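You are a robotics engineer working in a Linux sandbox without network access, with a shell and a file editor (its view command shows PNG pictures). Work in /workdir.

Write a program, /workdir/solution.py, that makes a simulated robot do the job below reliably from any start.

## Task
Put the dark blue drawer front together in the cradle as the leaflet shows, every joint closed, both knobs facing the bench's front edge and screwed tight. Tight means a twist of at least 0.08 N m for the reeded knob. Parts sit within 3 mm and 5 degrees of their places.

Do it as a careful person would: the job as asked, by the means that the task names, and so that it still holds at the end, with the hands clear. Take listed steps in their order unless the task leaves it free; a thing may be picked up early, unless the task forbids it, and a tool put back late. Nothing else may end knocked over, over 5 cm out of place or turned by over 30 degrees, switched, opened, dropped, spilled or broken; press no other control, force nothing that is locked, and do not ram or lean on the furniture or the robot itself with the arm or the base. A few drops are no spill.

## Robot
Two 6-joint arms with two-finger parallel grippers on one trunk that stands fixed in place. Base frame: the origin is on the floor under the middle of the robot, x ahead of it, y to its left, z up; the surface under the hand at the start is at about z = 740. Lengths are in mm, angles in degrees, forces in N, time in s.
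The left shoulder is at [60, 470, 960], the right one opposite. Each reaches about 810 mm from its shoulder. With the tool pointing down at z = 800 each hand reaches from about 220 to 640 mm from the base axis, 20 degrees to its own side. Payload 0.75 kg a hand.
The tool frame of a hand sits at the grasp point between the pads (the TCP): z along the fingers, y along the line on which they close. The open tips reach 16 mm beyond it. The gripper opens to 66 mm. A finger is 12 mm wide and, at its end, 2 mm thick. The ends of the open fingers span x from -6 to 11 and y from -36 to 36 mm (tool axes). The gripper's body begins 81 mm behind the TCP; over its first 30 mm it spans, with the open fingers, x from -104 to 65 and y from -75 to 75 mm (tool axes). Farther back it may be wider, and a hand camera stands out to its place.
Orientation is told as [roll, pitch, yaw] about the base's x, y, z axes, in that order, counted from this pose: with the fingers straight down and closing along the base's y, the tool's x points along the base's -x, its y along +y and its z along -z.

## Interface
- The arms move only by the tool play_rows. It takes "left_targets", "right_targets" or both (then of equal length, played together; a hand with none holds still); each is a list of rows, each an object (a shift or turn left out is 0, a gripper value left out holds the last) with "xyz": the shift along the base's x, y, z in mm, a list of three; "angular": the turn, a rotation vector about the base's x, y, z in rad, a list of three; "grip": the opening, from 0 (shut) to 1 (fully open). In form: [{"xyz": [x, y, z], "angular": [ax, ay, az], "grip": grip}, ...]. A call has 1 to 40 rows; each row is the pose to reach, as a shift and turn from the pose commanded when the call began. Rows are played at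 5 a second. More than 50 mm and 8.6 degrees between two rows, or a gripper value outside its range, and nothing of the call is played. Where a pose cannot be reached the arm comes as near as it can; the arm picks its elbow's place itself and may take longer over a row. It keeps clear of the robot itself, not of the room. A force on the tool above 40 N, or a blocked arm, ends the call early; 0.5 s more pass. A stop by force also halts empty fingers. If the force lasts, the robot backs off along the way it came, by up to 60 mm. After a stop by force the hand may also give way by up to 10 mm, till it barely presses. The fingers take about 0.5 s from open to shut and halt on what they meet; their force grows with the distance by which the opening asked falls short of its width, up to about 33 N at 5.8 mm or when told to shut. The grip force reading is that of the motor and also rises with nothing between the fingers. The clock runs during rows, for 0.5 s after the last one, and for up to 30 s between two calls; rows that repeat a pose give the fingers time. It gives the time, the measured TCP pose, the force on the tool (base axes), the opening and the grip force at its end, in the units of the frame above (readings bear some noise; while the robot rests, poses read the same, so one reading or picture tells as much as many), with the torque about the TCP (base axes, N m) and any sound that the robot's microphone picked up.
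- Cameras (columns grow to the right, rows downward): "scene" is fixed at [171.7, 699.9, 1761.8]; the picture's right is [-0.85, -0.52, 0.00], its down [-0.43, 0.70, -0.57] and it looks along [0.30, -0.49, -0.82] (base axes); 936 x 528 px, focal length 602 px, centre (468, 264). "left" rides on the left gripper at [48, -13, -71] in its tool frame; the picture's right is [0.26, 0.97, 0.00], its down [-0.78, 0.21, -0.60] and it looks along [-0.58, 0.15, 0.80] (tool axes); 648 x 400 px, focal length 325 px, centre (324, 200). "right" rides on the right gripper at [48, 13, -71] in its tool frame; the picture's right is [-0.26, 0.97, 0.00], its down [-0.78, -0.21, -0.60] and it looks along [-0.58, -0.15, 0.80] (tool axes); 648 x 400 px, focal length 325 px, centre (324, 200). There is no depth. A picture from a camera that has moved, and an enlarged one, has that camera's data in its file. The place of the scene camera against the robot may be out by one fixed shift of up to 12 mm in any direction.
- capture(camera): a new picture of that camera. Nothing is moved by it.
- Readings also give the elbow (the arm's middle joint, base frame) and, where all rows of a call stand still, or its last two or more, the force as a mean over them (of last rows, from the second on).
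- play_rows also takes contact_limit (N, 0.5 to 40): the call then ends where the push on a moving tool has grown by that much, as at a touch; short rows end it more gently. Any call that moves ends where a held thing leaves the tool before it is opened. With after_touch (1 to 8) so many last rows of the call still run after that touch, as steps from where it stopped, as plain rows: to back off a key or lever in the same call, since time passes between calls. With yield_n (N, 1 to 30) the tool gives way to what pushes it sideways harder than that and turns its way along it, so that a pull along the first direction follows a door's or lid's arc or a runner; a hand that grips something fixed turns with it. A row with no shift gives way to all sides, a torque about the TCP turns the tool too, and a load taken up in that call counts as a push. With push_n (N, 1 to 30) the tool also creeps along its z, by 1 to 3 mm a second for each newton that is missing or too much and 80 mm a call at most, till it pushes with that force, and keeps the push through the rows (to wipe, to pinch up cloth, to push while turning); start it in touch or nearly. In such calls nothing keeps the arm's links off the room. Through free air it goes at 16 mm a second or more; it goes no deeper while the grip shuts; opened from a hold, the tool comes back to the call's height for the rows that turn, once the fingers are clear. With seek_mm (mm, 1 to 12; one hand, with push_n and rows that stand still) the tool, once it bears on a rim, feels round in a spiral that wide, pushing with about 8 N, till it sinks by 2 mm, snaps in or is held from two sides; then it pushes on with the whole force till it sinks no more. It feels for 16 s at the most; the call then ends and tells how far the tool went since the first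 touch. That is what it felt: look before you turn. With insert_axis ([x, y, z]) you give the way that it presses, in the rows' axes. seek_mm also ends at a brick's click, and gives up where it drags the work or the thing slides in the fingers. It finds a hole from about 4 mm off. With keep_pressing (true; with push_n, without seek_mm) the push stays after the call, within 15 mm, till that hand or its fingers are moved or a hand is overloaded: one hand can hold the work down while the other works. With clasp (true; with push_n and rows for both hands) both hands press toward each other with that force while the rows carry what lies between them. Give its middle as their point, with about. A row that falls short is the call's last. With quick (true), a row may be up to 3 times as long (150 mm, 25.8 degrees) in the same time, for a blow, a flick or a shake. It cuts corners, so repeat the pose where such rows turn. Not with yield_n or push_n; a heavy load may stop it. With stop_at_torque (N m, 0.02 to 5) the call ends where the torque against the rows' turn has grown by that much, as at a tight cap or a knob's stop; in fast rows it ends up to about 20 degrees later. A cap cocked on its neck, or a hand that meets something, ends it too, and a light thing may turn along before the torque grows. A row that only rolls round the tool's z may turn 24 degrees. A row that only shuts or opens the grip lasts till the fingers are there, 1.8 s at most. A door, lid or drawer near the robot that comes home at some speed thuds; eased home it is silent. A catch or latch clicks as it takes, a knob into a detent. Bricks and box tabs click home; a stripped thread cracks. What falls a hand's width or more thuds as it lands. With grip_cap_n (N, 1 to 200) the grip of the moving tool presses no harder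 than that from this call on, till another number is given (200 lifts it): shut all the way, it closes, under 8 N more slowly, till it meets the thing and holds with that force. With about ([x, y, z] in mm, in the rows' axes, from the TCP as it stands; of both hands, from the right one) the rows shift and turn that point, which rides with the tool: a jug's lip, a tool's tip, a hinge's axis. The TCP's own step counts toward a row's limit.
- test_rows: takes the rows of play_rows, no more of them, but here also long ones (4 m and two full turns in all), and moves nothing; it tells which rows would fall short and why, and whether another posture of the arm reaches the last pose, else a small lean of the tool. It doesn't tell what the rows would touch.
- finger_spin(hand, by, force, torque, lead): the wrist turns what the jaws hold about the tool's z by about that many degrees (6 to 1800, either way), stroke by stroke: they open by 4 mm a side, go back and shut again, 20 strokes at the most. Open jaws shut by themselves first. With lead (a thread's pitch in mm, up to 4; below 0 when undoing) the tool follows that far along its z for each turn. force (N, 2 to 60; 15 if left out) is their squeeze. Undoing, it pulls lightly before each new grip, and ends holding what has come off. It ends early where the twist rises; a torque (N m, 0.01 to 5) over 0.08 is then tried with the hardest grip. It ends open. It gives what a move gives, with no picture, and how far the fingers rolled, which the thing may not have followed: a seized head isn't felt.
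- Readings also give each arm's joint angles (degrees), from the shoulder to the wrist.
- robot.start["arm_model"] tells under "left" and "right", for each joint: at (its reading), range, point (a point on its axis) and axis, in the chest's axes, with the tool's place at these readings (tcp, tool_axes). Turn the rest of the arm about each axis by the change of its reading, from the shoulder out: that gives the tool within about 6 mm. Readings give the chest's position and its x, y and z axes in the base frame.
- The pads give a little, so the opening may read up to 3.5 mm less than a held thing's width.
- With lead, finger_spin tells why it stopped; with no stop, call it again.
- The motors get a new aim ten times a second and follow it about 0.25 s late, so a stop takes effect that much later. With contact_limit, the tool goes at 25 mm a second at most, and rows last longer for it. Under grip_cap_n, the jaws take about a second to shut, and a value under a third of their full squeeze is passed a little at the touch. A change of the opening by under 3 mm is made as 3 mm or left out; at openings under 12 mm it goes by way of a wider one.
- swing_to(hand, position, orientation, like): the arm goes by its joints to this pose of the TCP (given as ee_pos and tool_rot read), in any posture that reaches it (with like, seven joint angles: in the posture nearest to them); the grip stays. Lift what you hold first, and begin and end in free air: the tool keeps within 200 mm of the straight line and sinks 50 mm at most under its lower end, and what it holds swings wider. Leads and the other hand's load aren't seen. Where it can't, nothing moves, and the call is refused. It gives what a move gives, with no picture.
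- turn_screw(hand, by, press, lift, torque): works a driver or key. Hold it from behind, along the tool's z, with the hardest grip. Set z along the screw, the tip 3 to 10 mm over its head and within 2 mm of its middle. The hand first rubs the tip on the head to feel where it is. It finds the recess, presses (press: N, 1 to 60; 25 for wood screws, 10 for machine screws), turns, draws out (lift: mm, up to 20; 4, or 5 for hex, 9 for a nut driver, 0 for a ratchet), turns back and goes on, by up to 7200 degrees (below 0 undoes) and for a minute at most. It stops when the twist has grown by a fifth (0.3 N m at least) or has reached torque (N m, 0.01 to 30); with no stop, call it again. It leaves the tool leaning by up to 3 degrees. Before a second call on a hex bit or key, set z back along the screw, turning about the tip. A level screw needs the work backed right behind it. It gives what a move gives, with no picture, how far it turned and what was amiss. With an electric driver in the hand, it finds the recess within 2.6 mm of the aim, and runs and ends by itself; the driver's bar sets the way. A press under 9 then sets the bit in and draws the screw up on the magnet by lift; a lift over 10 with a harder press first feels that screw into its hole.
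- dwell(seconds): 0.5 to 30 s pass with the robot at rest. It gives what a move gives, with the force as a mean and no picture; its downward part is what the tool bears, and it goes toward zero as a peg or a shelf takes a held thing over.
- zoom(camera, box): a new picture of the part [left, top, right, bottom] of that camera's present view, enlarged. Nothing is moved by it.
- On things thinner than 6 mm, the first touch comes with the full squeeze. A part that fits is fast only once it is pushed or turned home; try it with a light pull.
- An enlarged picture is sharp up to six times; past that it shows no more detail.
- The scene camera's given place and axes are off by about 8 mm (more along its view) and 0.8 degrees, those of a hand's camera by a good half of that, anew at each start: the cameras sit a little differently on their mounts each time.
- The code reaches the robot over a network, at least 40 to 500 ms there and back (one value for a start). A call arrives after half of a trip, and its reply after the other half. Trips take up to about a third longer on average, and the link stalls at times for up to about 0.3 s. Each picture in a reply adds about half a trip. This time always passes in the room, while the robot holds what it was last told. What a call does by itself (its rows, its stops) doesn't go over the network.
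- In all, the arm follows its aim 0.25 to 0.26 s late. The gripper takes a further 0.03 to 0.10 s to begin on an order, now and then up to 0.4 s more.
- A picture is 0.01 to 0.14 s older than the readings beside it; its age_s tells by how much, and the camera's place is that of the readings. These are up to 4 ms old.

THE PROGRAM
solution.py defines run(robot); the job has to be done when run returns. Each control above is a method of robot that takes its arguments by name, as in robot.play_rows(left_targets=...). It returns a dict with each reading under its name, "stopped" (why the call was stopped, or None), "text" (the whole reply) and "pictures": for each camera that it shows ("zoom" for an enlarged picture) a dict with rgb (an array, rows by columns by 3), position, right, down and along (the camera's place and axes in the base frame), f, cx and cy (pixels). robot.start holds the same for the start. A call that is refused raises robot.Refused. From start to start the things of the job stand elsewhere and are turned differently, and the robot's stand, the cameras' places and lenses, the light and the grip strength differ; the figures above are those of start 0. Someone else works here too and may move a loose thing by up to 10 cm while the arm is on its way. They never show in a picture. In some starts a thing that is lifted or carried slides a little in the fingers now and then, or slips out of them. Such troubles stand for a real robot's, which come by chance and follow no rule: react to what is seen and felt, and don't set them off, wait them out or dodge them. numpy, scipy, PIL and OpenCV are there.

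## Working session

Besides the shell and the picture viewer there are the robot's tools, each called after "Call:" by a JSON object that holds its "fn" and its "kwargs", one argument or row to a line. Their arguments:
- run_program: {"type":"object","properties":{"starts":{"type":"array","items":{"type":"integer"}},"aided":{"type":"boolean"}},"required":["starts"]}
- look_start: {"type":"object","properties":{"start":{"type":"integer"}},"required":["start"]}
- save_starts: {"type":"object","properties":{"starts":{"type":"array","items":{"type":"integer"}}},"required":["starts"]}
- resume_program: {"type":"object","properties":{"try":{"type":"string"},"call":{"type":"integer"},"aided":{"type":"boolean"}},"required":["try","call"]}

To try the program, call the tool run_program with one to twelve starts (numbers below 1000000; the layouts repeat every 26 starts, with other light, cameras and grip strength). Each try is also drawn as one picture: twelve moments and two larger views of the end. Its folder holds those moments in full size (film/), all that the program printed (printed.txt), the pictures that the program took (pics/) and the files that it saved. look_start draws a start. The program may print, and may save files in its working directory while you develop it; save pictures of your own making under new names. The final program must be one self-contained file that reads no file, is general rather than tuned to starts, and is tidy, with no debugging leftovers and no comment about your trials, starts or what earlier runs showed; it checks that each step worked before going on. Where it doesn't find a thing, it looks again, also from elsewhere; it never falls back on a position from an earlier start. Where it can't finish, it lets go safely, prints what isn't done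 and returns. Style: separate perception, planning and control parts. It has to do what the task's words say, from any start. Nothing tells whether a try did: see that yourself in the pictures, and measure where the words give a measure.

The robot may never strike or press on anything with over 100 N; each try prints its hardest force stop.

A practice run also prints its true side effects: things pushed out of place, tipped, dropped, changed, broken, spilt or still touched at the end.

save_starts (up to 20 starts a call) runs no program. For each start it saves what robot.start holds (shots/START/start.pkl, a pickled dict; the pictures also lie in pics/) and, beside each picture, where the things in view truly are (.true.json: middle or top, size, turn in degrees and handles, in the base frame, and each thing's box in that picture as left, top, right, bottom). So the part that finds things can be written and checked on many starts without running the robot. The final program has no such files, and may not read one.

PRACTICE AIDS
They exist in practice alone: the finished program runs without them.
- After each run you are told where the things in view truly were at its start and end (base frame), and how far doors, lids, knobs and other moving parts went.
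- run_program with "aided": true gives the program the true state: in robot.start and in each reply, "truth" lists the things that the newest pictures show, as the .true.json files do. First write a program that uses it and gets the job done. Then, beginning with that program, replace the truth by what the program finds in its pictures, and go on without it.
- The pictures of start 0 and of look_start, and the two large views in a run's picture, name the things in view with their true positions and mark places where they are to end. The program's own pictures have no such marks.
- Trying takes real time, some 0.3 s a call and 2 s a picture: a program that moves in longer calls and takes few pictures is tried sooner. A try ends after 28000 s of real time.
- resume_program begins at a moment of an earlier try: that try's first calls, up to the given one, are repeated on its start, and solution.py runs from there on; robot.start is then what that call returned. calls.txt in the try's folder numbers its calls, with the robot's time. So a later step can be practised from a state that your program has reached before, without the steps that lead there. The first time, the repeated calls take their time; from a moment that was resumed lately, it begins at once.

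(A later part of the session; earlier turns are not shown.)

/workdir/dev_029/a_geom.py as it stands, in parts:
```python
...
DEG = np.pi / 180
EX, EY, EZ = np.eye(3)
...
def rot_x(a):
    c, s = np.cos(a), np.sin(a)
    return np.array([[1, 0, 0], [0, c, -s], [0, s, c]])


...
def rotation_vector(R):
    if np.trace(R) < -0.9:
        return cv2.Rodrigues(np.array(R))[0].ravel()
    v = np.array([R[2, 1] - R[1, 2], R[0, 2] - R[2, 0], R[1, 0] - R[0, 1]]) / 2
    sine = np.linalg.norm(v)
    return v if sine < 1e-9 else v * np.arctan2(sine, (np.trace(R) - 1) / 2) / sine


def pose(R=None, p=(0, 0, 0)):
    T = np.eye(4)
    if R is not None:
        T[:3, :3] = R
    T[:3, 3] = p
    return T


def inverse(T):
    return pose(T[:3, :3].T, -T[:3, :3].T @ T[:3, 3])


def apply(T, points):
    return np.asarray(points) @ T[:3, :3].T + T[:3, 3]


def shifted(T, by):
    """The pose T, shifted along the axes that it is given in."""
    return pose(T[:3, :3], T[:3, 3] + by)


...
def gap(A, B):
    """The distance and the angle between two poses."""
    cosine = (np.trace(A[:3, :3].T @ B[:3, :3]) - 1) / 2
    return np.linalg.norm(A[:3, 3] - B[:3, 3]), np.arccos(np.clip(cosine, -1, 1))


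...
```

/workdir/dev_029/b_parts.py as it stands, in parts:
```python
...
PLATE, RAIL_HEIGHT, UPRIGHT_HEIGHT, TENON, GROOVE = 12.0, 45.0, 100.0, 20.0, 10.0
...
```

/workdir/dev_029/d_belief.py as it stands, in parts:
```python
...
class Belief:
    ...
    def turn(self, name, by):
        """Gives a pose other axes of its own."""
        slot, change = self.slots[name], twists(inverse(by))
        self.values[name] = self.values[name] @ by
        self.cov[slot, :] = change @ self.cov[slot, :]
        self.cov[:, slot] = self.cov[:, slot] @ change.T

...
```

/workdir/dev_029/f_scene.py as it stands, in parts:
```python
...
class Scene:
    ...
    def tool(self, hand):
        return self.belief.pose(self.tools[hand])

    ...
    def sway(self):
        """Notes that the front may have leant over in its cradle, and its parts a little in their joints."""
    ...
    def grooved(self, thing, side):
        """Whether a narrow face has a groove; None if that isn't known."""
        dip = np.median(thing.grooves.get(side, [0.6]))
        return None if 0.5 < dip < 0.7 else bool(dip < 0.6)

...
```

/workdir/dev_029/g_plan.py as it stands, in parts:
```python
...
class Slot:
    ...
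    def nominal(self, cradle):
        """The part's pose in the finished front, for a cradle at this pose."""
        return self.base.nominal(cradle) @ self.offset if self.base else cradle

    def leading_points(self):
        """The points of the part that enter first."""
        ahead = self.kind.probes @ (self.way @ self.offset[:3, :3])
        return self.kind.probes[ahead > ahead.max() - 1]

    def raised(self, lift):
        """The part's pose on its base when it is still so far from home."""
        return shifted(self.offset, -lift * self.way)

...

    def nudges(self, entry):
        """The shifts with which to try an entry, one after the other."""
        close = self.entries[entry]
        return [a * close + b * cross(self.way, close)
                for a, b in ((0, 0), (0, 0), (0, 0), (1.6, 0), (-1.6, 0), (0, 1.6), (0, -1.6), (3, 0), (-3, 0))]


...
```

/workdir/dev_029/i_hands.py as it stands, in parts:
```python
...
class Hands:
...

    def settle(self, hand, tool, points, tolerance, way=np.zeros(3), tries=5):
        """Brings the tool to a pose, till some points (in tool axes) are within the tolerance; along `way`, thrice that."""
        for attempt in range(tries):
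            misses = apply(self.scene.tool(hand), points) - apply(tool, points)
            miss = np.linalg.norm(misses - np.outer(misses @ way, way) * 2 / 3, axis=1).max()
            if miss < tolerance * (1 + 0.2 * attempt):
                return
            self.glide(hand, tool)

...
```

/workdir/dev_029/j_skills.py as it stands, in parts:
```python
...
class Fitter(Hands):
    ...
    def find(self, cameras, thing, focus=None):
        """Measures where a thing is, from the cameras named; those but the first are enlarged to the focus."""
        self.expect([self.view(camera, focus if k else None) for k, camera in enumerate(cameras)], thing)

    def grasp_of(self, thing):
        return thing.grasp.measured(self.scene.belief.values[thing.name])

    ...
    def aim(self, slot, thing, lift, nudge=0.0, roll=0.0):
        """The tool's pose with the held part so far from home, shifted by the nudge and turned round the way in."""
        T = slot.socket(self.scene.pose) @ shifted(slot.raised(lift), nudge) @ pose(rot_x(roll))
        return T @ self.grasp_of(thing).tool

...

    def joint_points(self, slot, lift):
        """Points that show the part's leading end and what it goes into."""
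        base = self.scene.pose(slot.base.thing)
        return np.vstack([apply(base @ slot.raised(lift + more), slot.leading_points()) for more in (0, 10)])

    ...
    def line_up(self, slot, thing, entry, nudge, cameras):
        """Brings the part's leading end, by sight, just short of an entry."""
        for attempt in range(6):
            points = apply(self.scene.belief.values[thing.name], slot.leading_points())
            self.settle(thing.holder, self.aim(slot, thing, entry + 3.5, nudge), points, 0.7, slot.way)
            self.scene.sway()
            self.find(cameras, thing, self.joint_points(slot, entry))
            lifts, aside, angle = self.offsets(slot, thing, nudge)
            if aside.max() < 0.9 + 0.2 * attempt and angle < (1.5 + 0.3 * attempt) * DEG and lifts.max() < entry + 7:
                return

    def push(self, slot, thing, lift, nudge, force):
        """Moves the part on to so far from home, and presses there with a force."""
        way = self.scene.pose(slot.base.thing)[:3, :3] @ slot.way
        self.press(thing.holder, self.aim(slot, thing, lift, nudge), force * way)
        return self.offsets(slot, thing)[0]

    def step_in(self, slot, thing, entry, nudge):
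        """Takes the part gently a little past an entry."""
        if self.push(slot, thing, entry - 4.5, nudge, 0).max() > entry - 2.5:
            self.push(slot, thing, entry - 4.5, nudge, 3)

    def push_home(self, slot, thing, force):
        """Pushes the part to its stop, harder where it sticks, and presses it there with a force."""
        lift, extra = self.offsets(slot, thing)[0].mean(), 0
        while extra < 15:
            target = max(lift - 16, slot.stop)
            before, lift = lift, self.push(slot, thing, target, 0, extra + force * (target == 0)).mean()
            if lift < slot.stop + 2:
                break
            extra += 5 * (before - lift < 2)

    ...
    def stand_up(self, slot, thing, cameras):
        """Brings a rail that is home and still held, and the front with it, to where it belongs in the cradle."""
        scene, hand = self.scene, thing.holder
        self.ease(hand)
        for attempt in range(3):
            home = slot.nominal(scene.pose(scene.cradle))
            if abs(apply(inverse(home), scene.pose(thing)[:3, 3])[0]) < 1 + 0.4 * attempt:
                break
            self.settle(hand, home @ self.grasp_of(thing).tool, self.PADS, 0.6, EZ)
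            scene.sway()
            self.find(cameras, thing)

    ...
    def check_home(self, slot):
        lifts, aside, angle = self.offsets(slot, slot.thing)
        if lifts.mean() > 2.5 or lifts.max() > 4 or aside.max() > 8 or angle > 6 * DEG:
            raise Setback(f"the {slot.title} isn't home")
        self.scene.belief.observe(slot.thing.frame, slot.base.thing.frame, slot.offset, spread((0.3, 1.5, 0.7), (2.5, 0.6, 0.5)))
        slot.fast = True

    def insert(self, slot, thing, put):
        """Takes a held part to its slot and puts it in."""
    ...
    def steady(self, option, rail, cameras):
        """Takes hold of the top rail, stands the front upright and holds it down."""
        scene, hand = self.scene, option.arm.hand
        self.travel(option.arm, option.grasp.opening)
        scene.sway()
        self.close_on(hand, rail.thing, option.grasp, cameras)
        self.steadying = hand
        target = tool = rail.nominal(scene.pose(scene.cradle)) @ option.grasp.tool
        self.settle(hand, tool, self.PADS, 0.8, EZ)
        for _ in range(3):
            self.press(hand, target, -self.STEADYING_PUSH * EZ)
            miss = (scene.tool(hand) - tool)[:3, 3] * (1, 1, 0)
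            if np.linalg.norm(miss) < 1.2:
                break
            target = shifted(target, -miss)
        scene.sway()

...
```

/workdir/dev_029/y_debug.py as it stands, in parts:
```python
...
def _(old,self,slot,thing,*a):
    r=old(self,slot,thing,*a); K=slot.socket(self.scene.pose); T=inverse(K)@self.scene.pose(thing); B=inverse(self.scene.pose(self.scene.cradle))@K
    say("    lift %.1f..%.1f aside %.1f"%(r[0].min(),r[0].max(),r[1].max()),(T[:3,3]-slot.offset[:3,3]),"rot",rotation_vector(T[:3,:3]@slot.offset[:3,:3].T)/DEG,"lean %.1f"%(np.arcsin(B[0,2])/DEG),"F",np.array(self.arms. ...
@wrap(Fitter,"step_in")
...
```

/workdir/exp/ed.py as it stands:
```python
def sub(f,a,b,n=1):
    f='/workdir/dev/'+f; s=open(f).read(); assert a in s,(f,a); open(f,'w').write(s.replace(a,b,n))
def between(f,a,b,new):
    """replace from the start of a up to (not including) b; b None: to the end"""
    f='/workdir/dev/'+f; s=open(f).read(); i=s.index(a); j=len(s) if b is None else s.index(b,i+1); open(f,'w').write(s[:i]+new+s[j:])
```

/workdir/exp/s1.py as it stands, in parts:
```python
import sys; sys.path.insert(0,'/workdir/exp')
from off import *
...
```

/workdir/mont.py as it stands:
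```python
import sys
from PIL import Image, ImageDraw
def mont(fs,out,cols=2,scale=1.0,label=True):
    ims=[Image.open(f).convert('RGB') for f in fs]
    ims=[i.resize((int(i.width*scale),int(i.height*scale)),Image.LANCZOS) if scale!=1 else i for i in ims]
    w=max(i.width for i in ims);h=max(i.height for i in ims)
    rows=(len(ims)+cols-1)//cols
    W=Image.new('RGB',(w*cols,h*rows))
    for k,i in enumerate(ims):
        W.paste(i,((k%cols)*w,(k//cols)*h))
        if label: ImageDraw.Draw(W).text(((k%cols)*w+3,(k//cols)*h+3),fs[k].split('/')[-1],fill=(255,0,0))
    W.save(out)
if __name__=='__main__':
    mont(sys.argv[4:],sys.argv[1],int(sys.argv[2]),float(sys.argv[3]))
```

View /workdir/runs/029_start98/film.png

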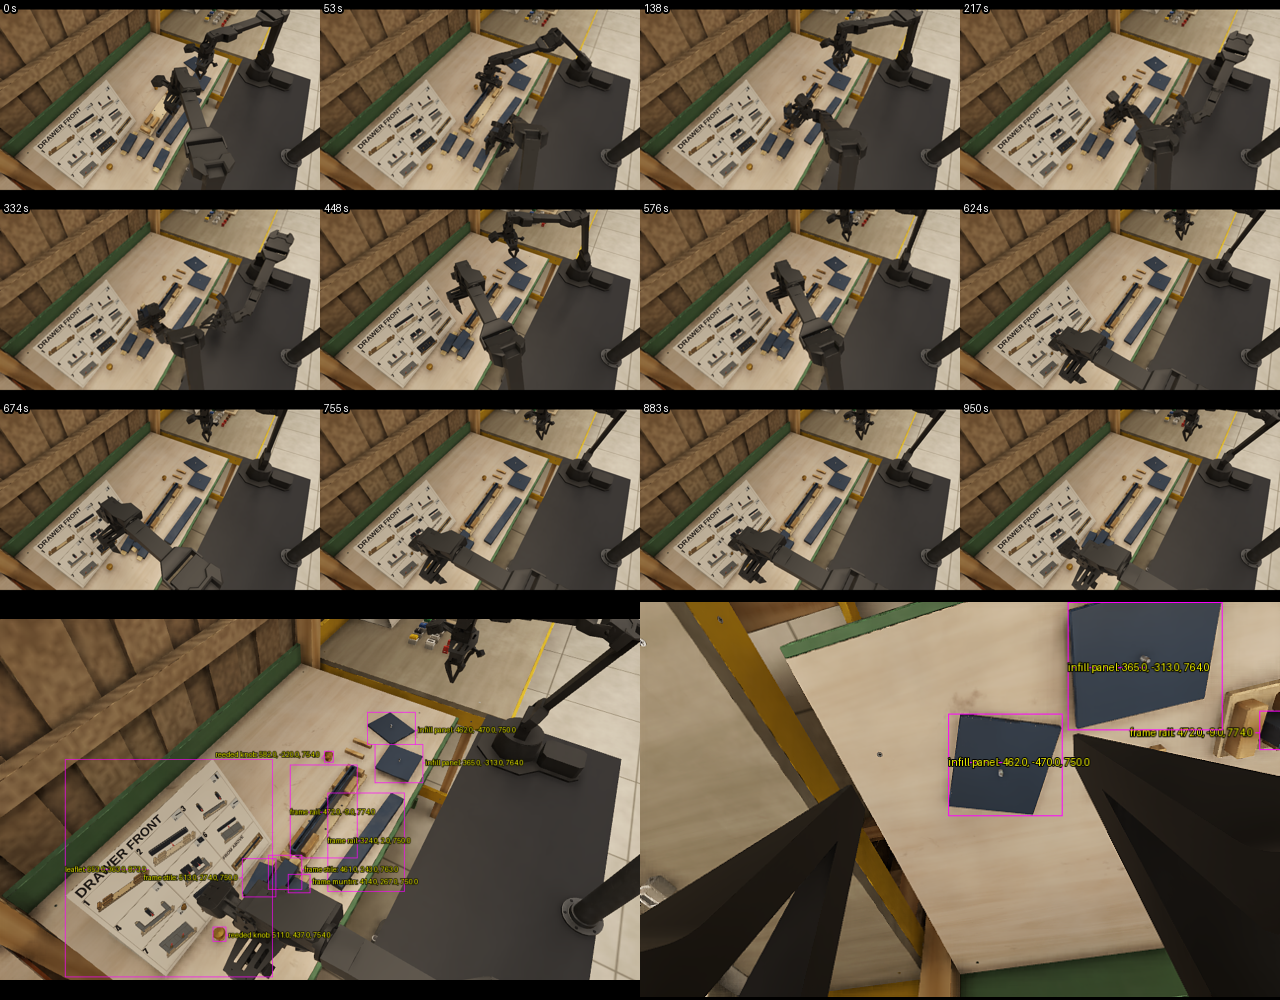

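```bash
cd /workdir && awk -F'[][ ]' '$2>=74 && $2<=250' runs/029_start98/log.txt | cut -c1-200 | head -120
```

```text
[74 113] checkpoint
[74 113] PICK upright 43 left w45 at[-7.  0. -8.] z[0.9 0.  0.5] x[-0.5  0.   0.9] cost 0.7 q [ 18.  11. 140.  57.  30.  61.] left stile
[76 122]     look upright 43 d0.7/0.3 14/14 77/78   ERR [-4.6 -1.6  0.9]
[78 123]     look upright 43 d0.3/0.2 7/7 91/91   ERR [-4.7 -1.8  0.9]
[82 127]     settle [-1.1  1.  -1. ] [ 2.1 -0.1  0.4] [ 2.  -0.9  1.2] [-1.4  0.7 -0.5] F [0. 0. 2.]
[85 130]     look upright 43 d0.7/0.6 17/17 38/38   ERR [-4.7 -1.5  0.8]
[85 130]   held w45 at[-7. -1. -8.] z[ 0.9 -0.   0.4] x[-0.4 -0.   0.9] width 44.2
[85 130] INSERT left stile left cost 0.0 q [ 55.  25. 111. -95.  49. 130.]
[87 138]     look upright 43 d0.2/0.5 0/0 67/67   ERR [-2.3  0.5  0.2]
[92 148]     look upright 43 d0.1/0.4 170/205 111/113   ERR [-2.9 -0.7  0.7]
[92 148]     lift 31.9..32.0 aside 4.3 [ 1.9 -4.  32. ] rot [-0.1  0.5  0.2] lean -2.6 F [-2.  4.  3.]
[96 152]     settle [ 1.6 -4.   8.6] [-0.3 -1.5  0.3] [ 0.2 -0.9  0. ] [ 0.1  1.3 -0.3] [-0.4 -0.1 -0.2] F [ 0.  0. -2.]
[98 152]     look upright 43 d0.1/0.2 151/202 109/111   ERR [-2.6 -1.2  0.7]
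[98 152]     lift 24.0..24.1 aside 0.6 [-0.4 -0.5 24. ] rot [-0.1 -0.3  0.1] lean -2.4 F [ 0.  0. -2.]
[98 152]   STEP left stile 20.0 [0. 0. 0.]
[99 153]     lift 16.6..16.6 aside 1.3 [ 0.1 -1.4 16.6] rot [0.1 0.  0. ] lean -2.4 F [-5.  6.  3.]
[101 153]     look upright 43 d0.0/0.1 147/197 90/92   ERR [-2.6 -1.4  1.4]
[101 153]     lift 16.6..16.6 aside 1.7 [ 1.1 -1.7 16.6] rot [0.  0.5 0.1] lean -2.9 F [-5.  6.  3.]
[106 157]     settle [ 1.  -1.7  3.2] [ 0.1 -0.6  2.6] [-0.4 -1.2  0.8] [-0.4 -0.8  0.8] [-0.5 -1.1  0.6] [-0.1 -1.5  0.2] F [ 2. -6. -1.]
[108 157]     look upright 43 d0.0/0.4 173/214 93/94   ERR [-3.1 -1.6  1.6]
[108 157]     lift 13.8..13.9 aside 2.1 [ 1.8 -1.9 13.9] rot [ 0.1  0.7 -0.4] lean -4.0 F [ 2. -6. -1.]
[113 162]     settle [ 1.9 -1.8  0.6] [-0.4 -1.5  0.3] [-0.5 -1.5  0.3] [-0.7 -1.2  0.4] [-0.7 -1.3  0.4] [-0.6 -1.6  0.1] F [  4. -11.  -3.]
[115 162]     look upright 43 d0.1/0.8 164/208 117/121   ERR [-2.3 -1.   1.9]
[115 162]     lift 13.2..13.4 aside 1.8 [ 2.3 -1.3 13.3] rot [-0.2  1.1  0.2] lean -5.8 F [  4. -11.  -3.]
[118 164]     settle [ 2.5 -1.2  0.2] [ 0.3 -0.8  0.3] [-1.1 -1.  -0. ] [ 0.  -1.   0.7] F [-6.  4. -0.]
[120 164]     look upright 43 d0.1/0.9 148/200 120/121   ERR [-2.2 -1.7  1.5]
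[120 164]     lift 13.9..14.2 aside 2.1 [ 1.1 -0.9 14.1] rot [-0.4 -0.4  0. ] lean -6.3 F [-6.  4. -0.]
[123 167]     settle [ 1.  -0.9  0.6] [ 0.9 -1.1  0.3] [ 0.8 -0.9  0.4] [-0.5 -0.3  0.5] F [  9. -12.  -9.]
[125 167]     look upright 43 d0.2/1.7 145/198 125/126   ERR [-1.7 -1.3  2.1]
[125 167]     lift 13.6..14.1 aside 2.0 [ 0.4 -0.6 13.9] rot [-0.7 -0.8  0.3] lean -6.9 F [  9. -12.  -9.]
[129 169]     look upright 43 d0.1/1.3 154/198 125/125   ERR [-1.8 -1.   2.1]
[129 169]     lift 13.7..14.2 aside 2.0 [ 0.4 -0.2 13.9] rot [-0.8 -0.9  0.2] lean -7.1 F [  7. -14.  -9.]
[133 172]     settle [ 0.2 -0.1  0.4] [ 1.3 -0.7  0.5] [ 0.1 -0.5  0.8] [-0.2 -0.3  0.7] [-0.7 -0.1  0.3] F [ 3. -5.  2.]
[135 172]     look upright 43 d0.1/1.6 156/198 124/126   ERR [-1.7 -1.3  2.2]
[135 172]     lift 13.9..14.5 aside 2.4 [-0.4 -0.5 14.2] rot [-0.9 -1.7  0.5] lean -7.2 F [ 3. -5.  2.]
[135 172]   STEP left stile 10.0 [0. 0. 0.]
[136 174]     lift 13.6..13.8 aside 3.9 [ 2.  -1.9 13.7] rot [ 0.2 -1.1 -0.6] lean -7.2 F [-4. -2.  8.]
[137 175]     lift 11.9..12.0 aside 2.1 [ 1.2 -1.2 11.9] rot [-0.1 -0.3  0. ] lean -7.2 F [ 2. -8. 11.]
[139 175]     look upright 43 d0.2/0.4 148/199 123/123   ERR [-1.6 -1.8  1.6]
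[139 175]     lift 12.2..12.5 aside 2.5 [ 1.3 -1.  12.4] rot [-0.5 -0.4  0.3] lean -7.1 F [ 2. -8. 11.]
[143 177]     look upright 43 d0.9/2.7 155/197 108/124 123/123   ERR [-1.5 -1.   2.4]
[143 177]     lift 12.0..12.8 aside 2.9 [ 0.5 -0.3 12.4] rot [-1.3 -1.2  0.8] lean -7.9 F [ 14. -17.  -9.]
[147 179]     look upright 43 d0.6/2.7 150/193 95/126 123/125   ERR [-1.7 -1.4  1.8]
[147 179]     lift 12.3..13.5 aside 3.2 [-0.4  0.3 12.9] rot [-2.  -2.1  0.9] lean -7.6 F [ 17. -15. -13.]
[150 180]     look upright 43 d0.6/2.8 150/193 89/123 119/120   ERR [-1.4 -1.3  2.1]
[150 180]     lift 12.5..13.9 aside 3.3 [-0.6  0.3 13.1] rot [-2.2 -2.3  0.9] lean -7.3 F [  9. -10. -11.]
[153 181]     look upright 43 d0.7/2.7 159/197 92/118 115/117   ERR [-1.  -1.6  2.3]
[153 181]     lift 12.8..14.0 aside 3.3 [-0.7  0.  13.3] rot [-1.9 -2.3  0.9] lean -7.3 F [  6. -10. -10.]
[157 183]     look upright 43 d0.1/1.8 155/198 112/118 112/116   ERR [-0.1 -1.3  2.5]
[157 183]     lift 13.2..13.8 aside 2.7 [ 0.3 -0.7 13.5] rot [-1.  -1.2  0.5] lean -7.6 F [  9. -11. -13.]
[161 185]     look upright 43 d0.3/1.5 149/197 108/114 111/113   ERR [-0.6 -1.2  1.4]
[161 185]     lift 13.3..13.7 aside 2.0 [-0.  -0.6 13.5] rot [-0.6 -1.2  0.1] lean -7.6 F [ 17. -20.  -6.]
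[161 185]   STEP left stile 10.0 [0. 0. 0.]
[162 186]     lift 13.2..13.4 aside 2.2 [ 0.8 -1.6 13.3] rot [ 0.2 -0.5 -0.7] lean -7.6 F [ 0. -4.  3.]
[163 187]     lift 12.9..12.9 aside 2.1 [ 1.  -1.7 12.9] rot [ 0.1 -0.2 -0.6] lean -7.6 F [  4. -12.   9.]
[165 187]     look upright 43 d0.5/0.7 148/198 106/112   ERR [ 0.1 -1.2  2.2]
[165 187]     lift 13.1..13.3 aside 2.0 [-0.6 -1.6 13.2] rot [ 0.1 -1.6 -0.1] lean -6.8 F [  4. -12.   9.]
[167 187]     look upright 43 d0.1/0.3 152/197 108/112   ERR [ 0.8 -1.8  2.6]
[171 198]     look upright 43 d0.1/0.1 128/146 83/85   ERR [-0.5 -0.1  1. ]
[176 202]     settle [-2.   0.5 -2.7] [ 0.7  0.  -2.4] [-0.1  0.1 -2. ] [-1.4  1.1 -1.8] [-1.6  1.1 -1.7] [-1.6  0.9 -1.5] F [ 2. -1. -7.]
[178 202]     look upright 43 d0.2/0.9 162/191 83/88   ERR [-2.1  0.3  1.2]
[178 202]     lift 12.1..12.5 aside 2.9 [-5.   0.9 12.3] rot [-0.4 -1.8  0.3] lean -4.9 F [ 2. -1. -7.]
[183 207]     settle [-5.2  1.  -1.7] [-2.4 -1.  -0.6] [-1.9 -1.4 -0.2] [-1.5 -1.7  0. ] [-1.4 -1.8  0. ] [-1.1 -1.6  0.1] F [  2. -13.  -4.]
[185 207]     look upright 43 d1.2/1.5 118/173 82/90 86/89   ERR [-2.7  0.1  2.2]
[185 207]     lift 12.6..13.6 aside 1.9 [-4.5 -1.2 13. ] rot [ 1.4 -2.2  0.4] lean -3.4 F [  2. -13.  -4.]
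[189 209]     look upright 43 d0.1/0.8 118/187 86/91   ERR [-2.1  0.   2.5]
[189 209]     lift 13.0..13.3 aside 2.1 [-1.2 -0.3 13.1] rot [ 0.4  0.7 -0.2] lean -3.3 F [-2. -6. -4.]
[193 210]     look upright 43 d0.1/0.4 126/186 85/90   ERR [-1.9  0.5  2.6]
[193 210]     lift 13.1..13.3 aside 1.7 [-2.4  0.1 13.2] rot [ 0.3 -0.7  0.1] lean -2.4 F [ 0. -8.  1.]
[196 213]     settle [-2.6  0.  -0.4] [-1.5  0.1  0.1] [ 0.8 -0.2  0.3] [-0.1 -0.1  0.1] F [-2. -3. -6.]
[198 213]     look upright 43 d0.4/0.5 128/187 86/91   ERR [-2.2 -0.3  1.6]
[198 213]     lift 13.0..13.2 aside 1.9 [-1.3 -0.7 13.1] rot [0.3 0.5 0.1] lean -2.1 F [-2. -3. -6.]
[201 214]     look upright 43 d0.1/0.7 127/188 87/91   ERR [-1.6  0.2  2.1]
[201 214]     lift 13.4..13.7 aside 1.9 [-3.2 -0.3 13.5] rot [ 0.3 -1.1  0.3] lean -0.5 F [  5. -16.  -5.]
[201 214]   STEP left stile 10.0 [0. 0. 0.]
[202 216]     lift 11.1..11.4 aside 4.1 [ 2.6 -1.2 11.2] rot [-0.5 -0.8 -0.3] lean -0.5 F [-8. -0.  5.]
[203 217]     lift 8.0..8.4 aside 1.8 [ 0.9 -0.8  8.2] rot [-0.7  0.1  0.2] lean -0.5 F [ 2. -8.  8.]
[205 217]     look upright 43 d0.4/1.3 156/186 83/89 82/90   ERR [-1.3  0.7  1. ]
[205 217]     lift 8.3..8.6 aside 0.4 [2.6 0.2 8.4] rot [-0.   2.2  0.5] lean -1.5 F [ 2. -8.  8.]
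[209 220]     settle [ 3.2 -1.3 -5.1] [ 0.9  0.2 -4.4] [-0.9 -0.1 -3.7] [-1.6 -0.2 -1.1] [-0.6 -1.2  0.9] F [ -1.  -7. -11.]
[211 220]     look upright 43 d0.5/0.3 112/171 86/90   ERR [-1.4  0.5  4.8]
[211 220]     lift 13.1..13.5 aside 1.4 [ 0.4  0.1 13.3] rot [ 0.4  1.  -0.4] lean -2.7 F [ -1.  -7. -11.]
[216 225]     settle [ 0.6 -1.6 -0.2] [ 0.2 -0.6  1. ] [-0.3 -1.1  1.2] [-1.3 -1.1  1.5] [-1.1 -1.2  1.5] [-0.2 -1.2  1.1] F [-9. -2.  1.]
[218 225]     look upright 43 d0.3/0.3 112/171 85/89   ERR [-1.8  0.1  6. ]
[218 225]     lift 14.3..14.6 aside 1.1 [ 2.7  0.7 14.4] rot [ 0.1  1.6 -0.3] lean -4.4 F [-9. -2.  1.]
[218 225]   STEP left stile 10.0 [0.  1.6 0. ]
[219 226]     lift 11.4..11.7 aside 4.6 [ 4.   0.7 11.6] rot [-0.5 -0.5 -0.1] lean -4.4 F [ 0. -7.  5.]
[220 227]     lift 8.6..9.0 aside 2.4 [2.4 1.2 8.8] rot [-0.7  0.1  0.5] lean -4.4 F [ -1. -11.   6.]
[222 227]     look upright 43 d0.3/0.5 170/184 79/83   ERR [-0.3  1.   0.9]
[222 227]     lift 8.3..8.6 aside 1.4 [1.5 1.6 8.5] rot [-0.7  0.4  0.8] lean -4.2 F [ -1. -11.   6.]
[227 232]     settle [ 1.9  3.4 -4.9] [ 1.2  3.2 -5.1] [ 1.2  1.7 -1.6] [0.8 1.5 0.8] [0.3 1.2 1.2] [0.7 1.2 1.3] F [-2. -2.  0.]
[229 232]     look upright 43 d0.4/0.6 119/170 81/87   ERR [-1.8  1.1  2.9]
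[229 232]     lift 14.3..14.6 aside 2.0 [-0.7 -0.4 14.5] rot [ 0.6 -0.3  0.1] lean -3.4 F [-2. -2.  0.]
[234 236]     settle [-0.8  1.1  0.9] [0.4 1.2 1.4] [1.4 1.1 1.6] [1.  0.9 0.7] [0.9 0.6 0.5] [ 0.3  0.7 -0. ] F [-2.  1. -3.]
[236 236]     look upright 43 d0.4/0.8 145/171 78/85 78/86   ERR [-2.2  0.4  2.7]
[236 236]     lift 13.0..13.5 aside 2.3 [-2.8 -1.  13.3] rot [ 0.8 -0.9  0.1] lean -1.9 F [-2.  1. -3.]
[239 238]     settle [-3.   0.4 -0.3] [ 0.6  1.  -0.6] [ 0.8  1.  -0.4] [ 0.7  0.9 -0.2] F [  6. -10.  -8.]
[241 238]     look upright 43 d0.1/0.7 149/170 84/87   ERR [-0.9  0.   1.8]
[241 238]     lift 13.1..13.4 aside 1.9 [ 0.  -0.4 13.2] rot [0.6 0.2 0.3] lean -1.5 F [  6. -10.  -8.]
[245 242]     settle [ 0.1  1.1 -0.3] [ 0.2  1.1 -0.2] [ 1.5  1.  -0.4] [ 1.5  1.2 -0.1] [0.3 0.8 0.5] F [-3.  2. -4.]
[247 242]     look upright 43 d0.2/0.7 149/167 82/87   ERR [-1.1  0.7  1.4]
[247 242]     lift 13.6..14.1 aside 2.2 [-2.4 -0.7 13.8] rot [ 0.8 -1.1  0.2] lean -0.1 F [-3.  2. -4.]
```

```bash
cd /workdir && cd runs/029_start98 && python3 ../../mont.py /tmp/a.png 1 1.15 look0092.jpg look0101.jpg look0135.jpg; awk -F'[][ ]' '$2>=29 && $2<=58' log.txt | cut -c1-200; awk -F'[][ ]' '$2>=250 && $2<=420' log.txt | grep -E "STEP|PUSH" -A2 | grep -v "^--" | cut -c1-150 | head -50
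```

```text
[29 50]     look rail 11 d0.0/0.1 112/113 36/36   ERR [ 3.5 10.1 -0. ]
[29 50]   held w20 at[  0. -34.  11.] z[-0.   0.3 -1. ] x[-0.   1.   0.3] width 19.4
[29 50] INSERT bottom rail right cost 0.6 q [ 42.  53.  49.  12.  69. 128.]
[31 53]     look rail 11 d0.1/0.1 97/102 36/36   ERR [ 3.2  9.2 -0.2]
[35 64]     look rail 11 d0.9/0.8 195/198 113/137 114/138   ERR [3.3 8.2 0.4]
[35 64]     lift 33.5..34.3 aside 3.5 [-2.5  0.4 33.9] rot [-0.1  0.8  0.2] lean -0.0 F [ 0. -1.  1.]
[39 66]     look rail 11 d0.6/0.1 195/204 95/117 93/117   ERR [3.3 8.1 0.9]
[39 66]     lift 25.3..25.5 aside 0.9 [ 0.8 -0.4 25.4] rot [-0.   0.2  0. ] lean -0.0 F [-14. -11.  -0.]
[42 67]     look rail 11 d0.1/0.1 189/203 90/115 90/115   ERR [3.  8.4 0.6]
[42 67]     lift 24.8..25.4 aside 0.8 [ 0.4  0.7 25.1] rot [-0.1 -0.  -0. ] lean -0.0 F [ 9.  8. -2.]
[42 67]   STEP bottom rail 22 [0. 0. 0.]
[43 69]     lift 18.2..18.4 aside 0.7 [ 0.1 -0.3 18.3] rot [-0.  -0.1  0.1] lean -0.0 F [2. 3. 1.]
[45 69]     look rail 11 d0.1/0.2 194/208 96/118 93/115   ERR [2.8 8.7 0.4]
[45 69]     lift 17.3..18.4 aside 0.8 [ 0.2 -0.3 17.9] rot [-0.2 -0.2  0.1] lean -0.0 F [2. 3. 1.]
[45 69]   PUSH bottom rail 5
[45 69]     lift 17.3..18.4 aside 0.8 [ 0.2 -0.3 17.9] rot [-0.2 -0.2  0.1] lean -0.0 F [2. 3. 1.]
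[46 71]     lift 1.9..3.3 aside 1.0 [ 0.5 -0.2  2.6] rot [ 0.2  0.  -0.1] lean -0.0 F [1. 2. 2.]
[47 72]     lift -0.6..1.3 aside 1.2 [ 0.3 -1.   0.3] rot [-0.3 -0.2 -0. ] lean -0.0 F [9. 9. 9.]
[49 72]     look rail 11 d1.0/0.7 199/205 36/60 77/77   ERR [ 2.1  8.6 -1. ]
[49 72]     lift -1.5..0.3 aside 0.5 [-0.3 -0.3 -0.6] rot [ 0.2 -0.6 -0.1] lean -0.0 F [9. 9. 9.]
[55 78]     look rail 11 d0.8/1.0 221/236 62/64   ERR [ 2.3  8.6 -0.2]
[55 78]     lift -1.1..-0.4 aside 0.7 [ 0.2  0.3 -0.8] rot [ 0.1 -1.   0. ] lean -0.0 F 
[56 79] checkpoint
[56 79] PICK knob 26 right w30 at[-30.  -1.  -2.] z[0.9 0.2 0.3] x[ 0.3 -0.5 -0.8] cost 7.3 q [35. 54. 52. -3. 54. 10.] None
[58 86]     look knob 26 d0.0/0.0 0/0 0/55 0/55 0/57 0/29 0/55 0/53 0/50 0/56 0/46 0/46 0/41 0/41 0/44 0/52 0/51 0/48 LOST  ERR [  6.1 100.7   0.2]
[58 86] SETBACK Lost("the knob isn't where it should be") ['fill', 'clear_away', 'pick', 'close_on', 'find', 'expect']
[257 247]   STEP left stile 10.0 [ 0.  -1.6  0. ]
[258 249]     lift 11.4..11.6 aside 4.1 [ 3.  -1.4 11.5] rot [ 0.2 -0.6  0.3] lean 2.5 F [-2. -2.  7.]
[259 250]     lift 9.6..10.0 aside 3.7 [ 2.6 -0.7  9.8] rot [-0.7 -0.4  1. ] lean 2.5 F [ 2. -2. 10.]
[303 276]   STEP left stile 10.0 [1.6 0.  0. ]
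[304 278]     lift 11.6..11.9 aside 2.8 [ 1.5 -1.3 11.8] rot [-0.5 -0.4 -0.1] lean 8.5 F [-12.  -0.  11.]
[305 279]     lift 11.3..11.6 aside 2.8 [ 1.3 -1.4 11.5] rot [-0.6 -0.4  0. ] lean 8.5 F [-5.  0. 13.]
[329 288]   STEP left stile 10.0 [-1.6  0.   0. ]
[330 290]     lift 13.2..13.5 aside 1.9 [-0.  -0.9 13.3] rot [-0.3 -1.2  0.1] lean 10.1 F [-6. -1. 10.]
[331 291]     lift 13.1..13.4 aside 2.1 [-0.1 -1.1 13.2] rot [-0.3 -1.2 -0. ] lean 10.1 F [ 0. -3. 11.]
[375 317]   STEP left stile 10.0 [0. 3. 0.]
[376 319]     lift 14.0..14.3 aside 0.9 [-0.8  1.4 14.2] rot [-0.4 -0.6 -0.2] lean 10.7 F [ -8. -18.  10.]
[377 320]     lift 13.8..14.2 aside 1.0 [-1.1  1.7 14. ] rot [-0.6 -0.6  0.1] lean 10.7 F [ -2. -16.  12.]
[415 341]   STEP left stile 10.0 [ 0. -3.  0.]
[416 343]     lift 12.9..13.2 aside 4.3 [ 0.3 -3.8 13. ] rot [-0.1 -1.1  0.3] lean 10.0 F [-11.  -2.  16.]
[417 344]     lift 10.3..10.4 aside 5.1 [-0.4 -5.  10.3] rot [-0.1 -0.1 -0.1] lean 10.0 F [ -1. -10.  12.]
```

View /tmp/a.png

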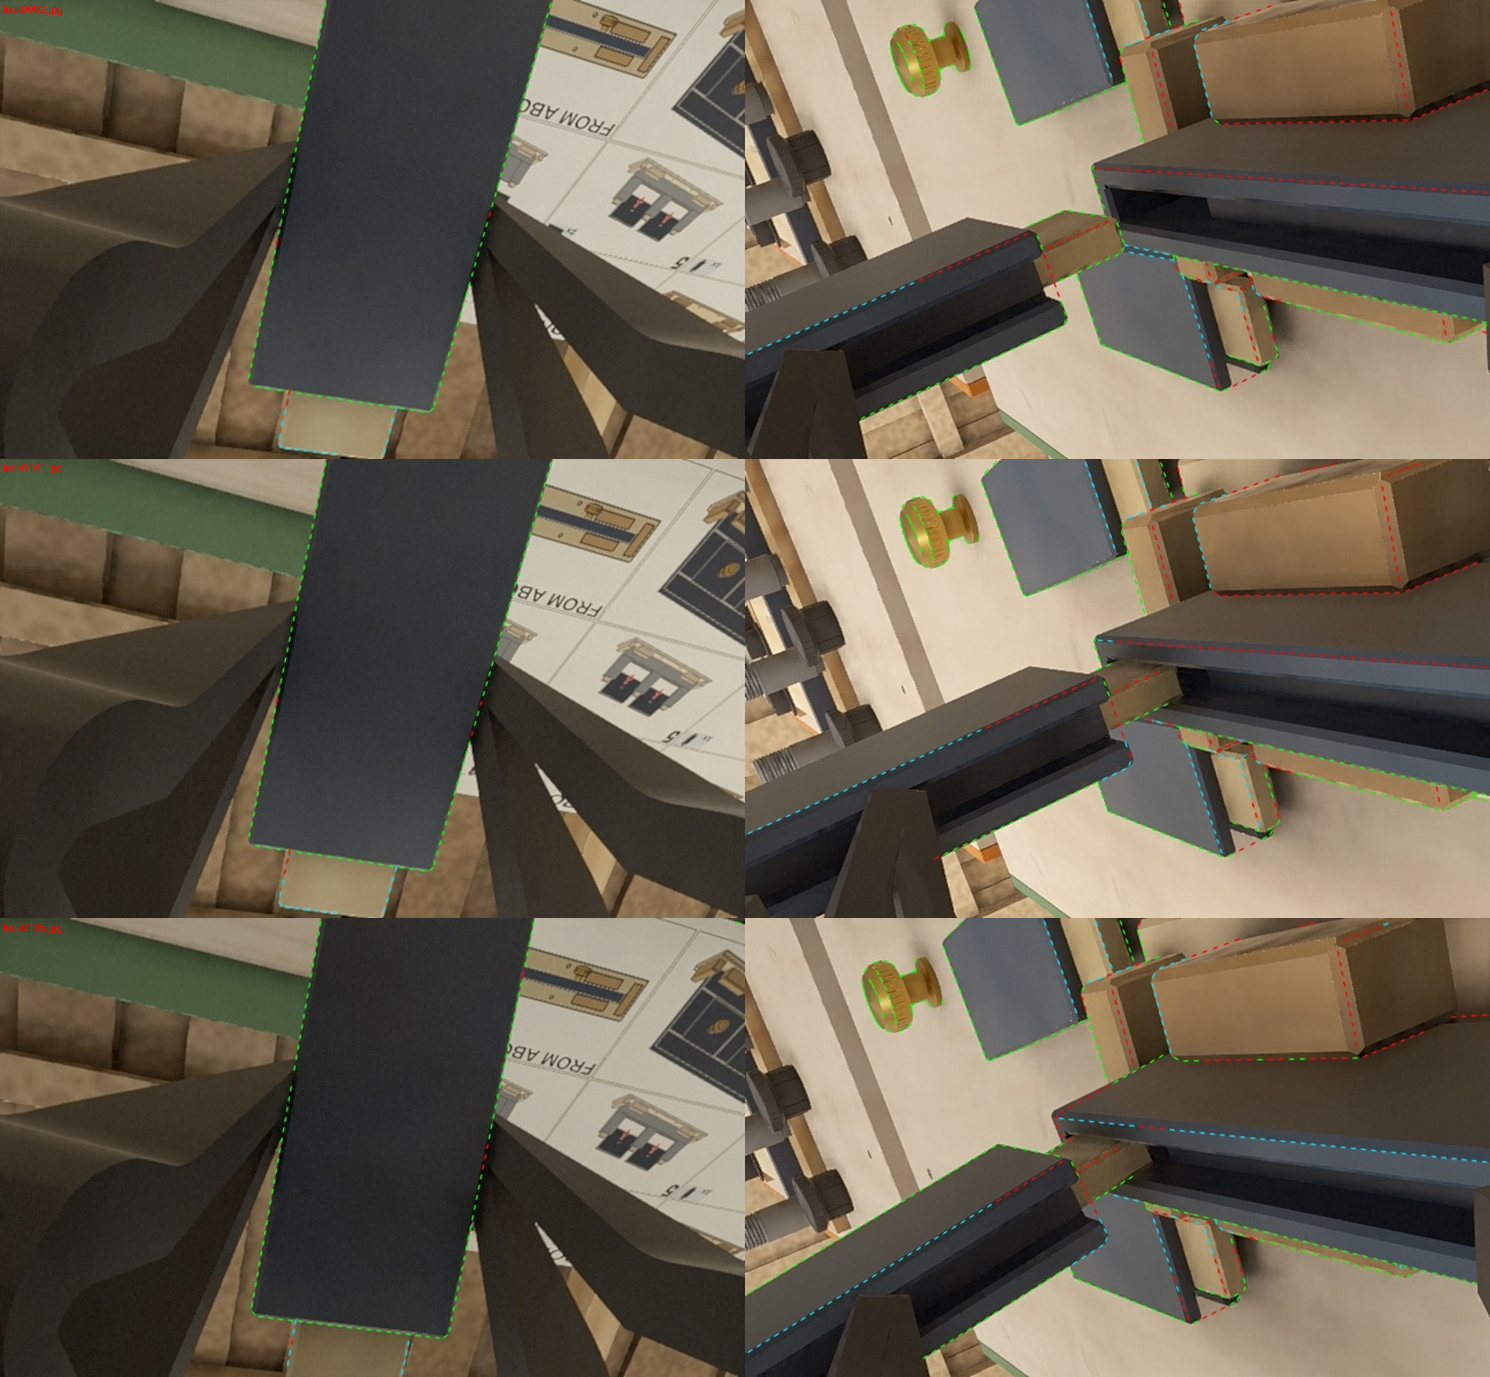

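```bash
cd /workdir && cat > /tmp/e1.py <<'EOF'
import sys; sys.path.insert(0,'/workdir/exp')
from ed import *
sub('g_plan.py','''    def nudges(self, entry):''','''    def grooved(self, lift):
        """Whether the slot's tenons are well in their groove so far from home; the work then leans with the hand."""
        return TENON in self.entries and lift < TENON - 5

    def upright_socket(self, poses, cradle):
        """The socket as it would be if the work stood upright."""
        upright = self.base.nominal(cradle)
        T = inverse(upright) @ self.socket(poses)
        return upright @ pose(rot_x(rotation_vector(T[:3, :3])[0]), T[:3, 3] * (0, 1, 1))

    def nudges(self, entry):''')
between('j_skills.py','        T = slot.socket(self.scene.pose) @ shifted(slot.raised(lift), nudge)','    def joint_points','''        poses = self.scene.pose
        socket = slot.upright_socket(poses, poses(self.scene.cradle)) if slot.grooved(lift) else slot.socket(poses)
        return socket @ shifted(slot.raised(lift), nudge) @ pose(rot_x(roll)) @ self.grasp_of(thing).tool

    def offsets(self, slot, thing, nudge=0.0):
        """How far the part's leading points are from home: along the way in, and aside from it (as vectors); its turn."""
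        T, points = inverse(slot.socket(self.scene.pose)) @ self.scene.pose(thing), slot.leading_points()
        ways = apply(T, points) - apply(slot.offset, points) - nudge
        lifts = -ways @ slot.way
        return lifts, ways + lifts[:, None] * slot.way, gap(T, slot.offset)[1]

''')
between('j_skills.py','''        """Brings the part's leading end, by sight, just short of an entry."""''','    def push(','''        """Brings the part's leading end, by sight, just short of an entry. What a groove guides is left to it."""
        guided = slot.grooved(entry + 3.5)
        for attempt in range(6):
            points = apply(self.scene.belief.values[thing.name], slot.leading_points())
            self.settle(thing.holder, self.aim(slot, thing, entry + 3.5, nudge), points, 0.7, [slot.way] + guided * [EX])
            self.scene.sway()
            self.find(cameras, thing, self.joint_points(slot, entry))
            lifts, aside, angle = self.offsets(slot, thing, nudge)
            miss = np.abs(aside[:, 1]) if guided else np.linalg.norm(aside, axis=1)
            if miss.max() < 0.9 + 0.2 * attempt and angle < (1.5 + 2 * guided + 0.3 * attempt) * DEG and lifts.max() < entry + 7:
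                return

''')
between('j_skills.py','''        """Takes the part gently a little past an entry."""''','    def push_home(','''        """Takes the part gently a little past an entry, and more firmly if it seems to be only just in."""
        lift = self.push(slot, thing, entry - 4.5, nudge, 0).max()
        if lift > entry - 2.5:
            lift = self.push(slot, thing, entry - 4.5, nudge, 3).max()
        if entry - 2.5 < lift < entry - 0.5:
            self.push(slot, thing, entry - 6, nudge, 6)

''')
sub('j_skills.py','aside.max() > 8 or','np.linalg.norm(aside, axis=1).max() > 8 or')
sub('j_skills.py','self.PADS, 0.6, EZ)','self.PADS, 0.6, [EZ])')
sub('j_skills.py','self.PADS, 0.8, EZ)','self.PADS, 0.8, [EZ])')
between('i_hands.py','    def settle(','            if miss < tol','''    def settle(self, hand, tool, points, tolerance, ways=(), tries=5):
        """Brings the tool to a pose, till some points (in tool axes) are within the tolerance; along `ways`, thrice that."""
        weights = np.eye(3) - sum(np.outer(way, way) for way in ways) * 2 / 3
        for attempt in range(tries):
            miss = np.linalg.norm((apply(self.scene.tool(hand), points) - apply(tool, points)) @ weights, axis=1).max()
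''')
sub('y_debug.py','r[1].max()),(T','np.linalg.norm(r[1],axis=1).max()),(T')
EOF
python3 /tmp/e1.py; grep -n "offsets(" dev/[a-k]*.py | cut -c1-170; timeout 500 python3 exp/s1.py runs/029_start98/survey0435.pkl upright 2>&1 | cut -c1-200 > /tmp/s1.txt; head -30 /tmp/s1.txt; tail -3 /tmp/s1.txt; wc -l /tmp/s1.txt; grep -E "^ *try" /tmp/s1.txt | sort -k1,1 -t'%' | awk '{print $(NF-1), $0}' | sort -r | head
```

```text
dev/j_skills.py:90:    def offsets(self, slot, thing, nudge=0.0):
dev/j_skills.py:136:            lifts, aside, angle = self.offsets(slot, thing, nudge)
dev/j_skills.py:145:        return self.offsets(slot, thing)[0]
dev/j_skills.py:157:        lift, extra = self.offsets(slot, thing)[0].mean(), 0
dev/j_skills.py:167:        way = self.scene.pose(slot.base.thing)[:3, :3] @ slot.way * (self.offsets(slot, thing)[0].min() - lift)
dev/j_skills.py:183:            lift = self.offsets(slot, thing)[0].max()
dev/j_skills.py:226:            inside = self.offsets(slot, thing)[0].mean() < min(slot.entries) - 4
dev/j_skills.py:243:        lifts, aside, angle = self.offsets(slot, slot.thing)
dev/j_skills.py:284:        return self.offsets(slot, knob)[0].mean()
dev/k_job.py:114:            if slot.kind is RAIL and self.offsets(slot, slot.thing)[0].max() > 2.2:
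  try 8 upright 0 [456. 258. 762.] [1.  0.1 0. ] -> [463. 255. 762.] [ 1.    0.05 -0.  ] [-0.  1. -0.] 0.00 0.1s
  try 8 upright 0 [459. 252. 750.] [ 0. -0. -1.] -> [462. 255. 750.] [ 0.01 -0.   -1.  ] [-1.    0.01  0.01] 0.00 0.1s
  try 8 upright 0 [432. 255. 762.] [1. 0. 0.] -> [434. 259. 762.] [1.   0.05 0.  ] [ 0.  1. -0.] 0.00 0.1s
  try 8 upright 0 [597. 372. 762.] [ 1.  -0.3  0. ] -> [605. 371. 763.] [ 0.95 -0.3  -0.02] [-0.02  1.   -0.01] 0.31 0.1s
  try 8 upright 0 [603. 369. 750.] [ 0.  0. -1.] -> [609. 366. 751.] [-0.  0. -1.] [-1.  0.  0.] 0.20 0.1s
  try 8 upright 0 [504. 294. 750.] [ 0. -0. -1.] -> [505. 295. 750.] [-0.  0. -1.] [-1. -0. -0.] 0.61 0.1s
  try 8 upright 0 [438. 258. 762.] [ 1.  -0.1  0. ] -> [436. 263. 762.] [ 1.   -0.03  0.01] [ 0.01  1.   -0.  ] 0.00 0.1s
  try 8 upright 0 [459. 255. 750.] [ 0. -0. -1.] -> [462. 255. 750.] [ 0.01 -0.   -1.  ] [-1.    0.01  0.  ] 0.00 0.1s
  try 8 upright 0 [498. 300. 762.] [1.  0.2 0. ] -> [500. 296. 762.] [0.99 0.1  0.  ] [0.   1.   0.01] 0.46 0.1s
  try 8 upright 0 [462. 255. 762.] [1.  0.1 0. ] -> [466. 254. 763.] [ 1.   -0.05  0.  ] [ 0.  1. -0.] 0.00 0.1s
  try 8 upright 0 [603. 369. 750.] [ 0.  0. -1.] -> [609. 366. 751.] [-0.  0. -1.] [-1.  0.  0.] 0.22 0.1s
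  try 8 upright 5 [504. 294. 758.] [-0.4 -0.  -0.9] -> [505. 295. 751.] [-0.03 -0.   -1.  ] [-1.   -0.03  0.  ] 0.54 0.1s
  try 8 upright 5 [504. 294. 758.] [ 0.4  0.  -0.9] -> [505. 295. 750.] [ 0.15  0.02 -0.99] [-0.99  0.15 -0.  ] 0.60 0.1s
  try 8 upright 5 [504. 294. 757.] [ 0.  -0.1 -1. ] -> [505. 295. 750.] [-0.01 -0.   -1.  ] [-1.   -0.01  0.  ] 0.54 0.1s
  try 8 upright 5 [504. 294. 757.] [-0.   0.1 -1. ] -> [505. 295. 750.] [-0.    0.01 -1.  ] [-1.   -0.   -0.01] 0.56 0.1s
  try 8 upright 5 [504. 294. 765.] [-0.4 -0.2 -0.9] -> [505. 294. 751.] [-0.04 -0.   -1.  ] [-1.   -0.04 -0.  ] 0.56 0.1s
  try 8 upright 5 [504. 294. 765.] [ 0.5 -0.1 -0.9] -> [505. 295. 750.] [ 0.03 -0.01 -1.  ] [-1.    0.03  0.01] 0.53 0.1s
  try 8 upright 5 [504. 294. 765.] [-0.5  0.1 -0.9] -> [505. 295. 750.] [-0.03  0.   -1.  ] [-1.   -0.03 -0.01] 0.54 0.1s
  try 8 upright 5 [504. 294. 765.] [ 0.4  0.2 -0.9] -> [505. 295. 750.] [ 0.11  0.02 -0.99] [-0.99  0.12 -0.01] 0.55 0.1s
  try 8 upright 5 [504. 294. 763.] [-0.8 -0.1 -0.6] -> [505. 295. 751.] [-0.06 -0.   -1.  ] [-1.   -0.06 -0.  ] 0.55 0.1s
  try 8 upright 5 [504. 294. 763.] [ 0.8  0.1 -0.6] -> [506. 295. 749.] [ 0.53  0.04 -0.85] [-0.85  0.53  0.02] 0.62 0.1s
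  try 8 upright 5 [504. 294. 764.] [ 0.  -0.3 -1. ] -> [505. 295. 750.] [-0.01 -0.01 -1.  ] [-1.   -0.01  0.01] 0.55 0.1s
  try 8 upright 5 [504. 294. 764.] [-0.   0.3 -1. ] -> [505. 295. 750.] [-0.01  0.01 -1.  ] [-1.   -0.   -0.01] 0.55 0.1s
  try 8 upright 5 [504. 294. 769.] [-0.8 -0.2 -0.6] -> [510. 296. 758.] [-0.76 -0.1  -0.64] [-0.64 -0.77  0.08] 0.18 0.1s
  try 8 upright 5 [504. 294. 769.] [ 0.8 -0.1 -0.6] -> [505. 295. 750.] [ 0.52  0.03 -0.85] [-0.85  0.52  0.02] 0.57 0.1s
  try 8 upright 5 [504. 294. 769.] [-0.8  0.1 -0.6] -> [504. 295. 750.] [-0.08  0.02 -1.  ] [-1.   -0.08 -0.03] 0.52 0.1s
  try 8 upright 5 [504. 294. 769.] [ 0.8  0.2 -0.6] -> [505. 295. 750.] [ 0.51  0.03 -0.86] [-0.86  0.51  0.03] 0.51 0.1s
  try 8 upright 5 [504. 294. 771.] [-0.4 -0.3 -0.9] -> [504. 294. 751.] [-0.04 -0.01 -1.  ] [-1.   -0.04  0.  ] 0.56 0.1s
  try 8 upright 5 [504. 294. 771.] [ 0.5 -0.2 -0.9] -> [504. 295. 751.] [ 0.03 -0.01 -1.  ] [-1.    0.03  0.02] 0.50 0.1s
  try 8 upright 5 [504. 294. 771.] [-0.5  0.2 -0.9] -> [504. 295. 750.] [-0.01  0.   -1.  ] [-1.   -0.01 -0.01] 0.52 0.1s
  try 8 upright 5 [435. 258. 820.] [1. 0. 0.] -> [435. 250. 811.] [ 0.99 -0.06 -0.16] [-0.16  0.99  0.05] 0.31 0.1s
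8 8 35.2s ra/ra[-3  9  0] ra/ra[78  3 12] pa/pa[ 0  8 -1] pa/pa[-1  8  0] cradle [470.   -0.9] 0.1 up/mu[-4 10  0] kn/kn[ -6 -89   0] kn/kn[-3 11  0] ['upright']
[('rail 8', '1.00/219'), ('rail 11', '0.41/68'), ('panel 16', '1.00/109'), ('panel 19', '1.00/125'), ('cradle 22', '0.93/305'), ('upright 36', '0.89/104'), ('knob 79', '0.80/30'), ('knob 83', '0.87/30
354 /tmp/s1.txt
0.85   try 8 upright 0 [411. 276. 750.] [ 0. -0. -1.] -> [412. 276. 750.] [ 0.01 -0.01 -1.  ] [-1.    0.01  0.01] 0.85 0.1s
0.82   try 8 upright 5 [411. 276. 771.] [-0.4  0.3 -0.9] -> [412. 276. 750.] [ 0.02 -0.01 -1.  ] [-1.    0.02  0.01] 0.82 0.1s
0.82   try 8 upright 5 [411. 276. 769.] [ 0.8 -0.1 -0.6] -> [412. 276. 750.] [ 0.33  0.   -0.94] [-0.94  0.33  0.01] 0.82 0.1s
0.82   try 8 upright 5 [411. 276. 765.] [-0.4  0.1 -0.9] -> [412. 276. 750.] [ 0.03 -0.01 -1.  ] [-1.    0.03  0.01] 0.82 0.1s
0.82   try 8 upright 5 [390. 285. 767.] [ 0.6 -0.1  0.8] -> [412. 276. 750.] [-0.03  0.01  1.  ] [ 1.   -0.02  0.01] 0.82 0.1s
0.82   try 8 upright 5 [390. 285. 767.] [ 0.6 -0.1  0.8] -> [412. 276. 750.] [-0.03  0.01  1.  ] [ 1.   -0.02  0.01] 0.82 0.1s
0.81   try 8 upright 5 [411. 276. 770.] [ 0. -0. -1.] -> [412. 276. 750.] [ 0.04 -0.01 -1.  ] [-1.    0.04  0.01] 0.81 0.1s
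0.81   try 8 upright 5 [411. 276. 765.] [ 0.4 -0.1 -0.9] -> [412. 276. 750.] [ 0.05 -0.01 -1.  ] [-1.    0.05  0.01] 0.81 0.1s
0.81   try 8 upright 5 [411. 276. 764.] [-0.   0.3 -1. ] -> [412. 276. 750.] [ 0.04 -0.01 -1.  ] [-1.    0.04  0.01] 0.81 0.1s
0.81   try 8 upright 5 [390. 285. 767.] [0.6 0.1 0.8] -> [412. 276. 750.] [-0.01  0.01  1.  ] [ 1.   -0.01  0.01] 0.81 0.1s
```

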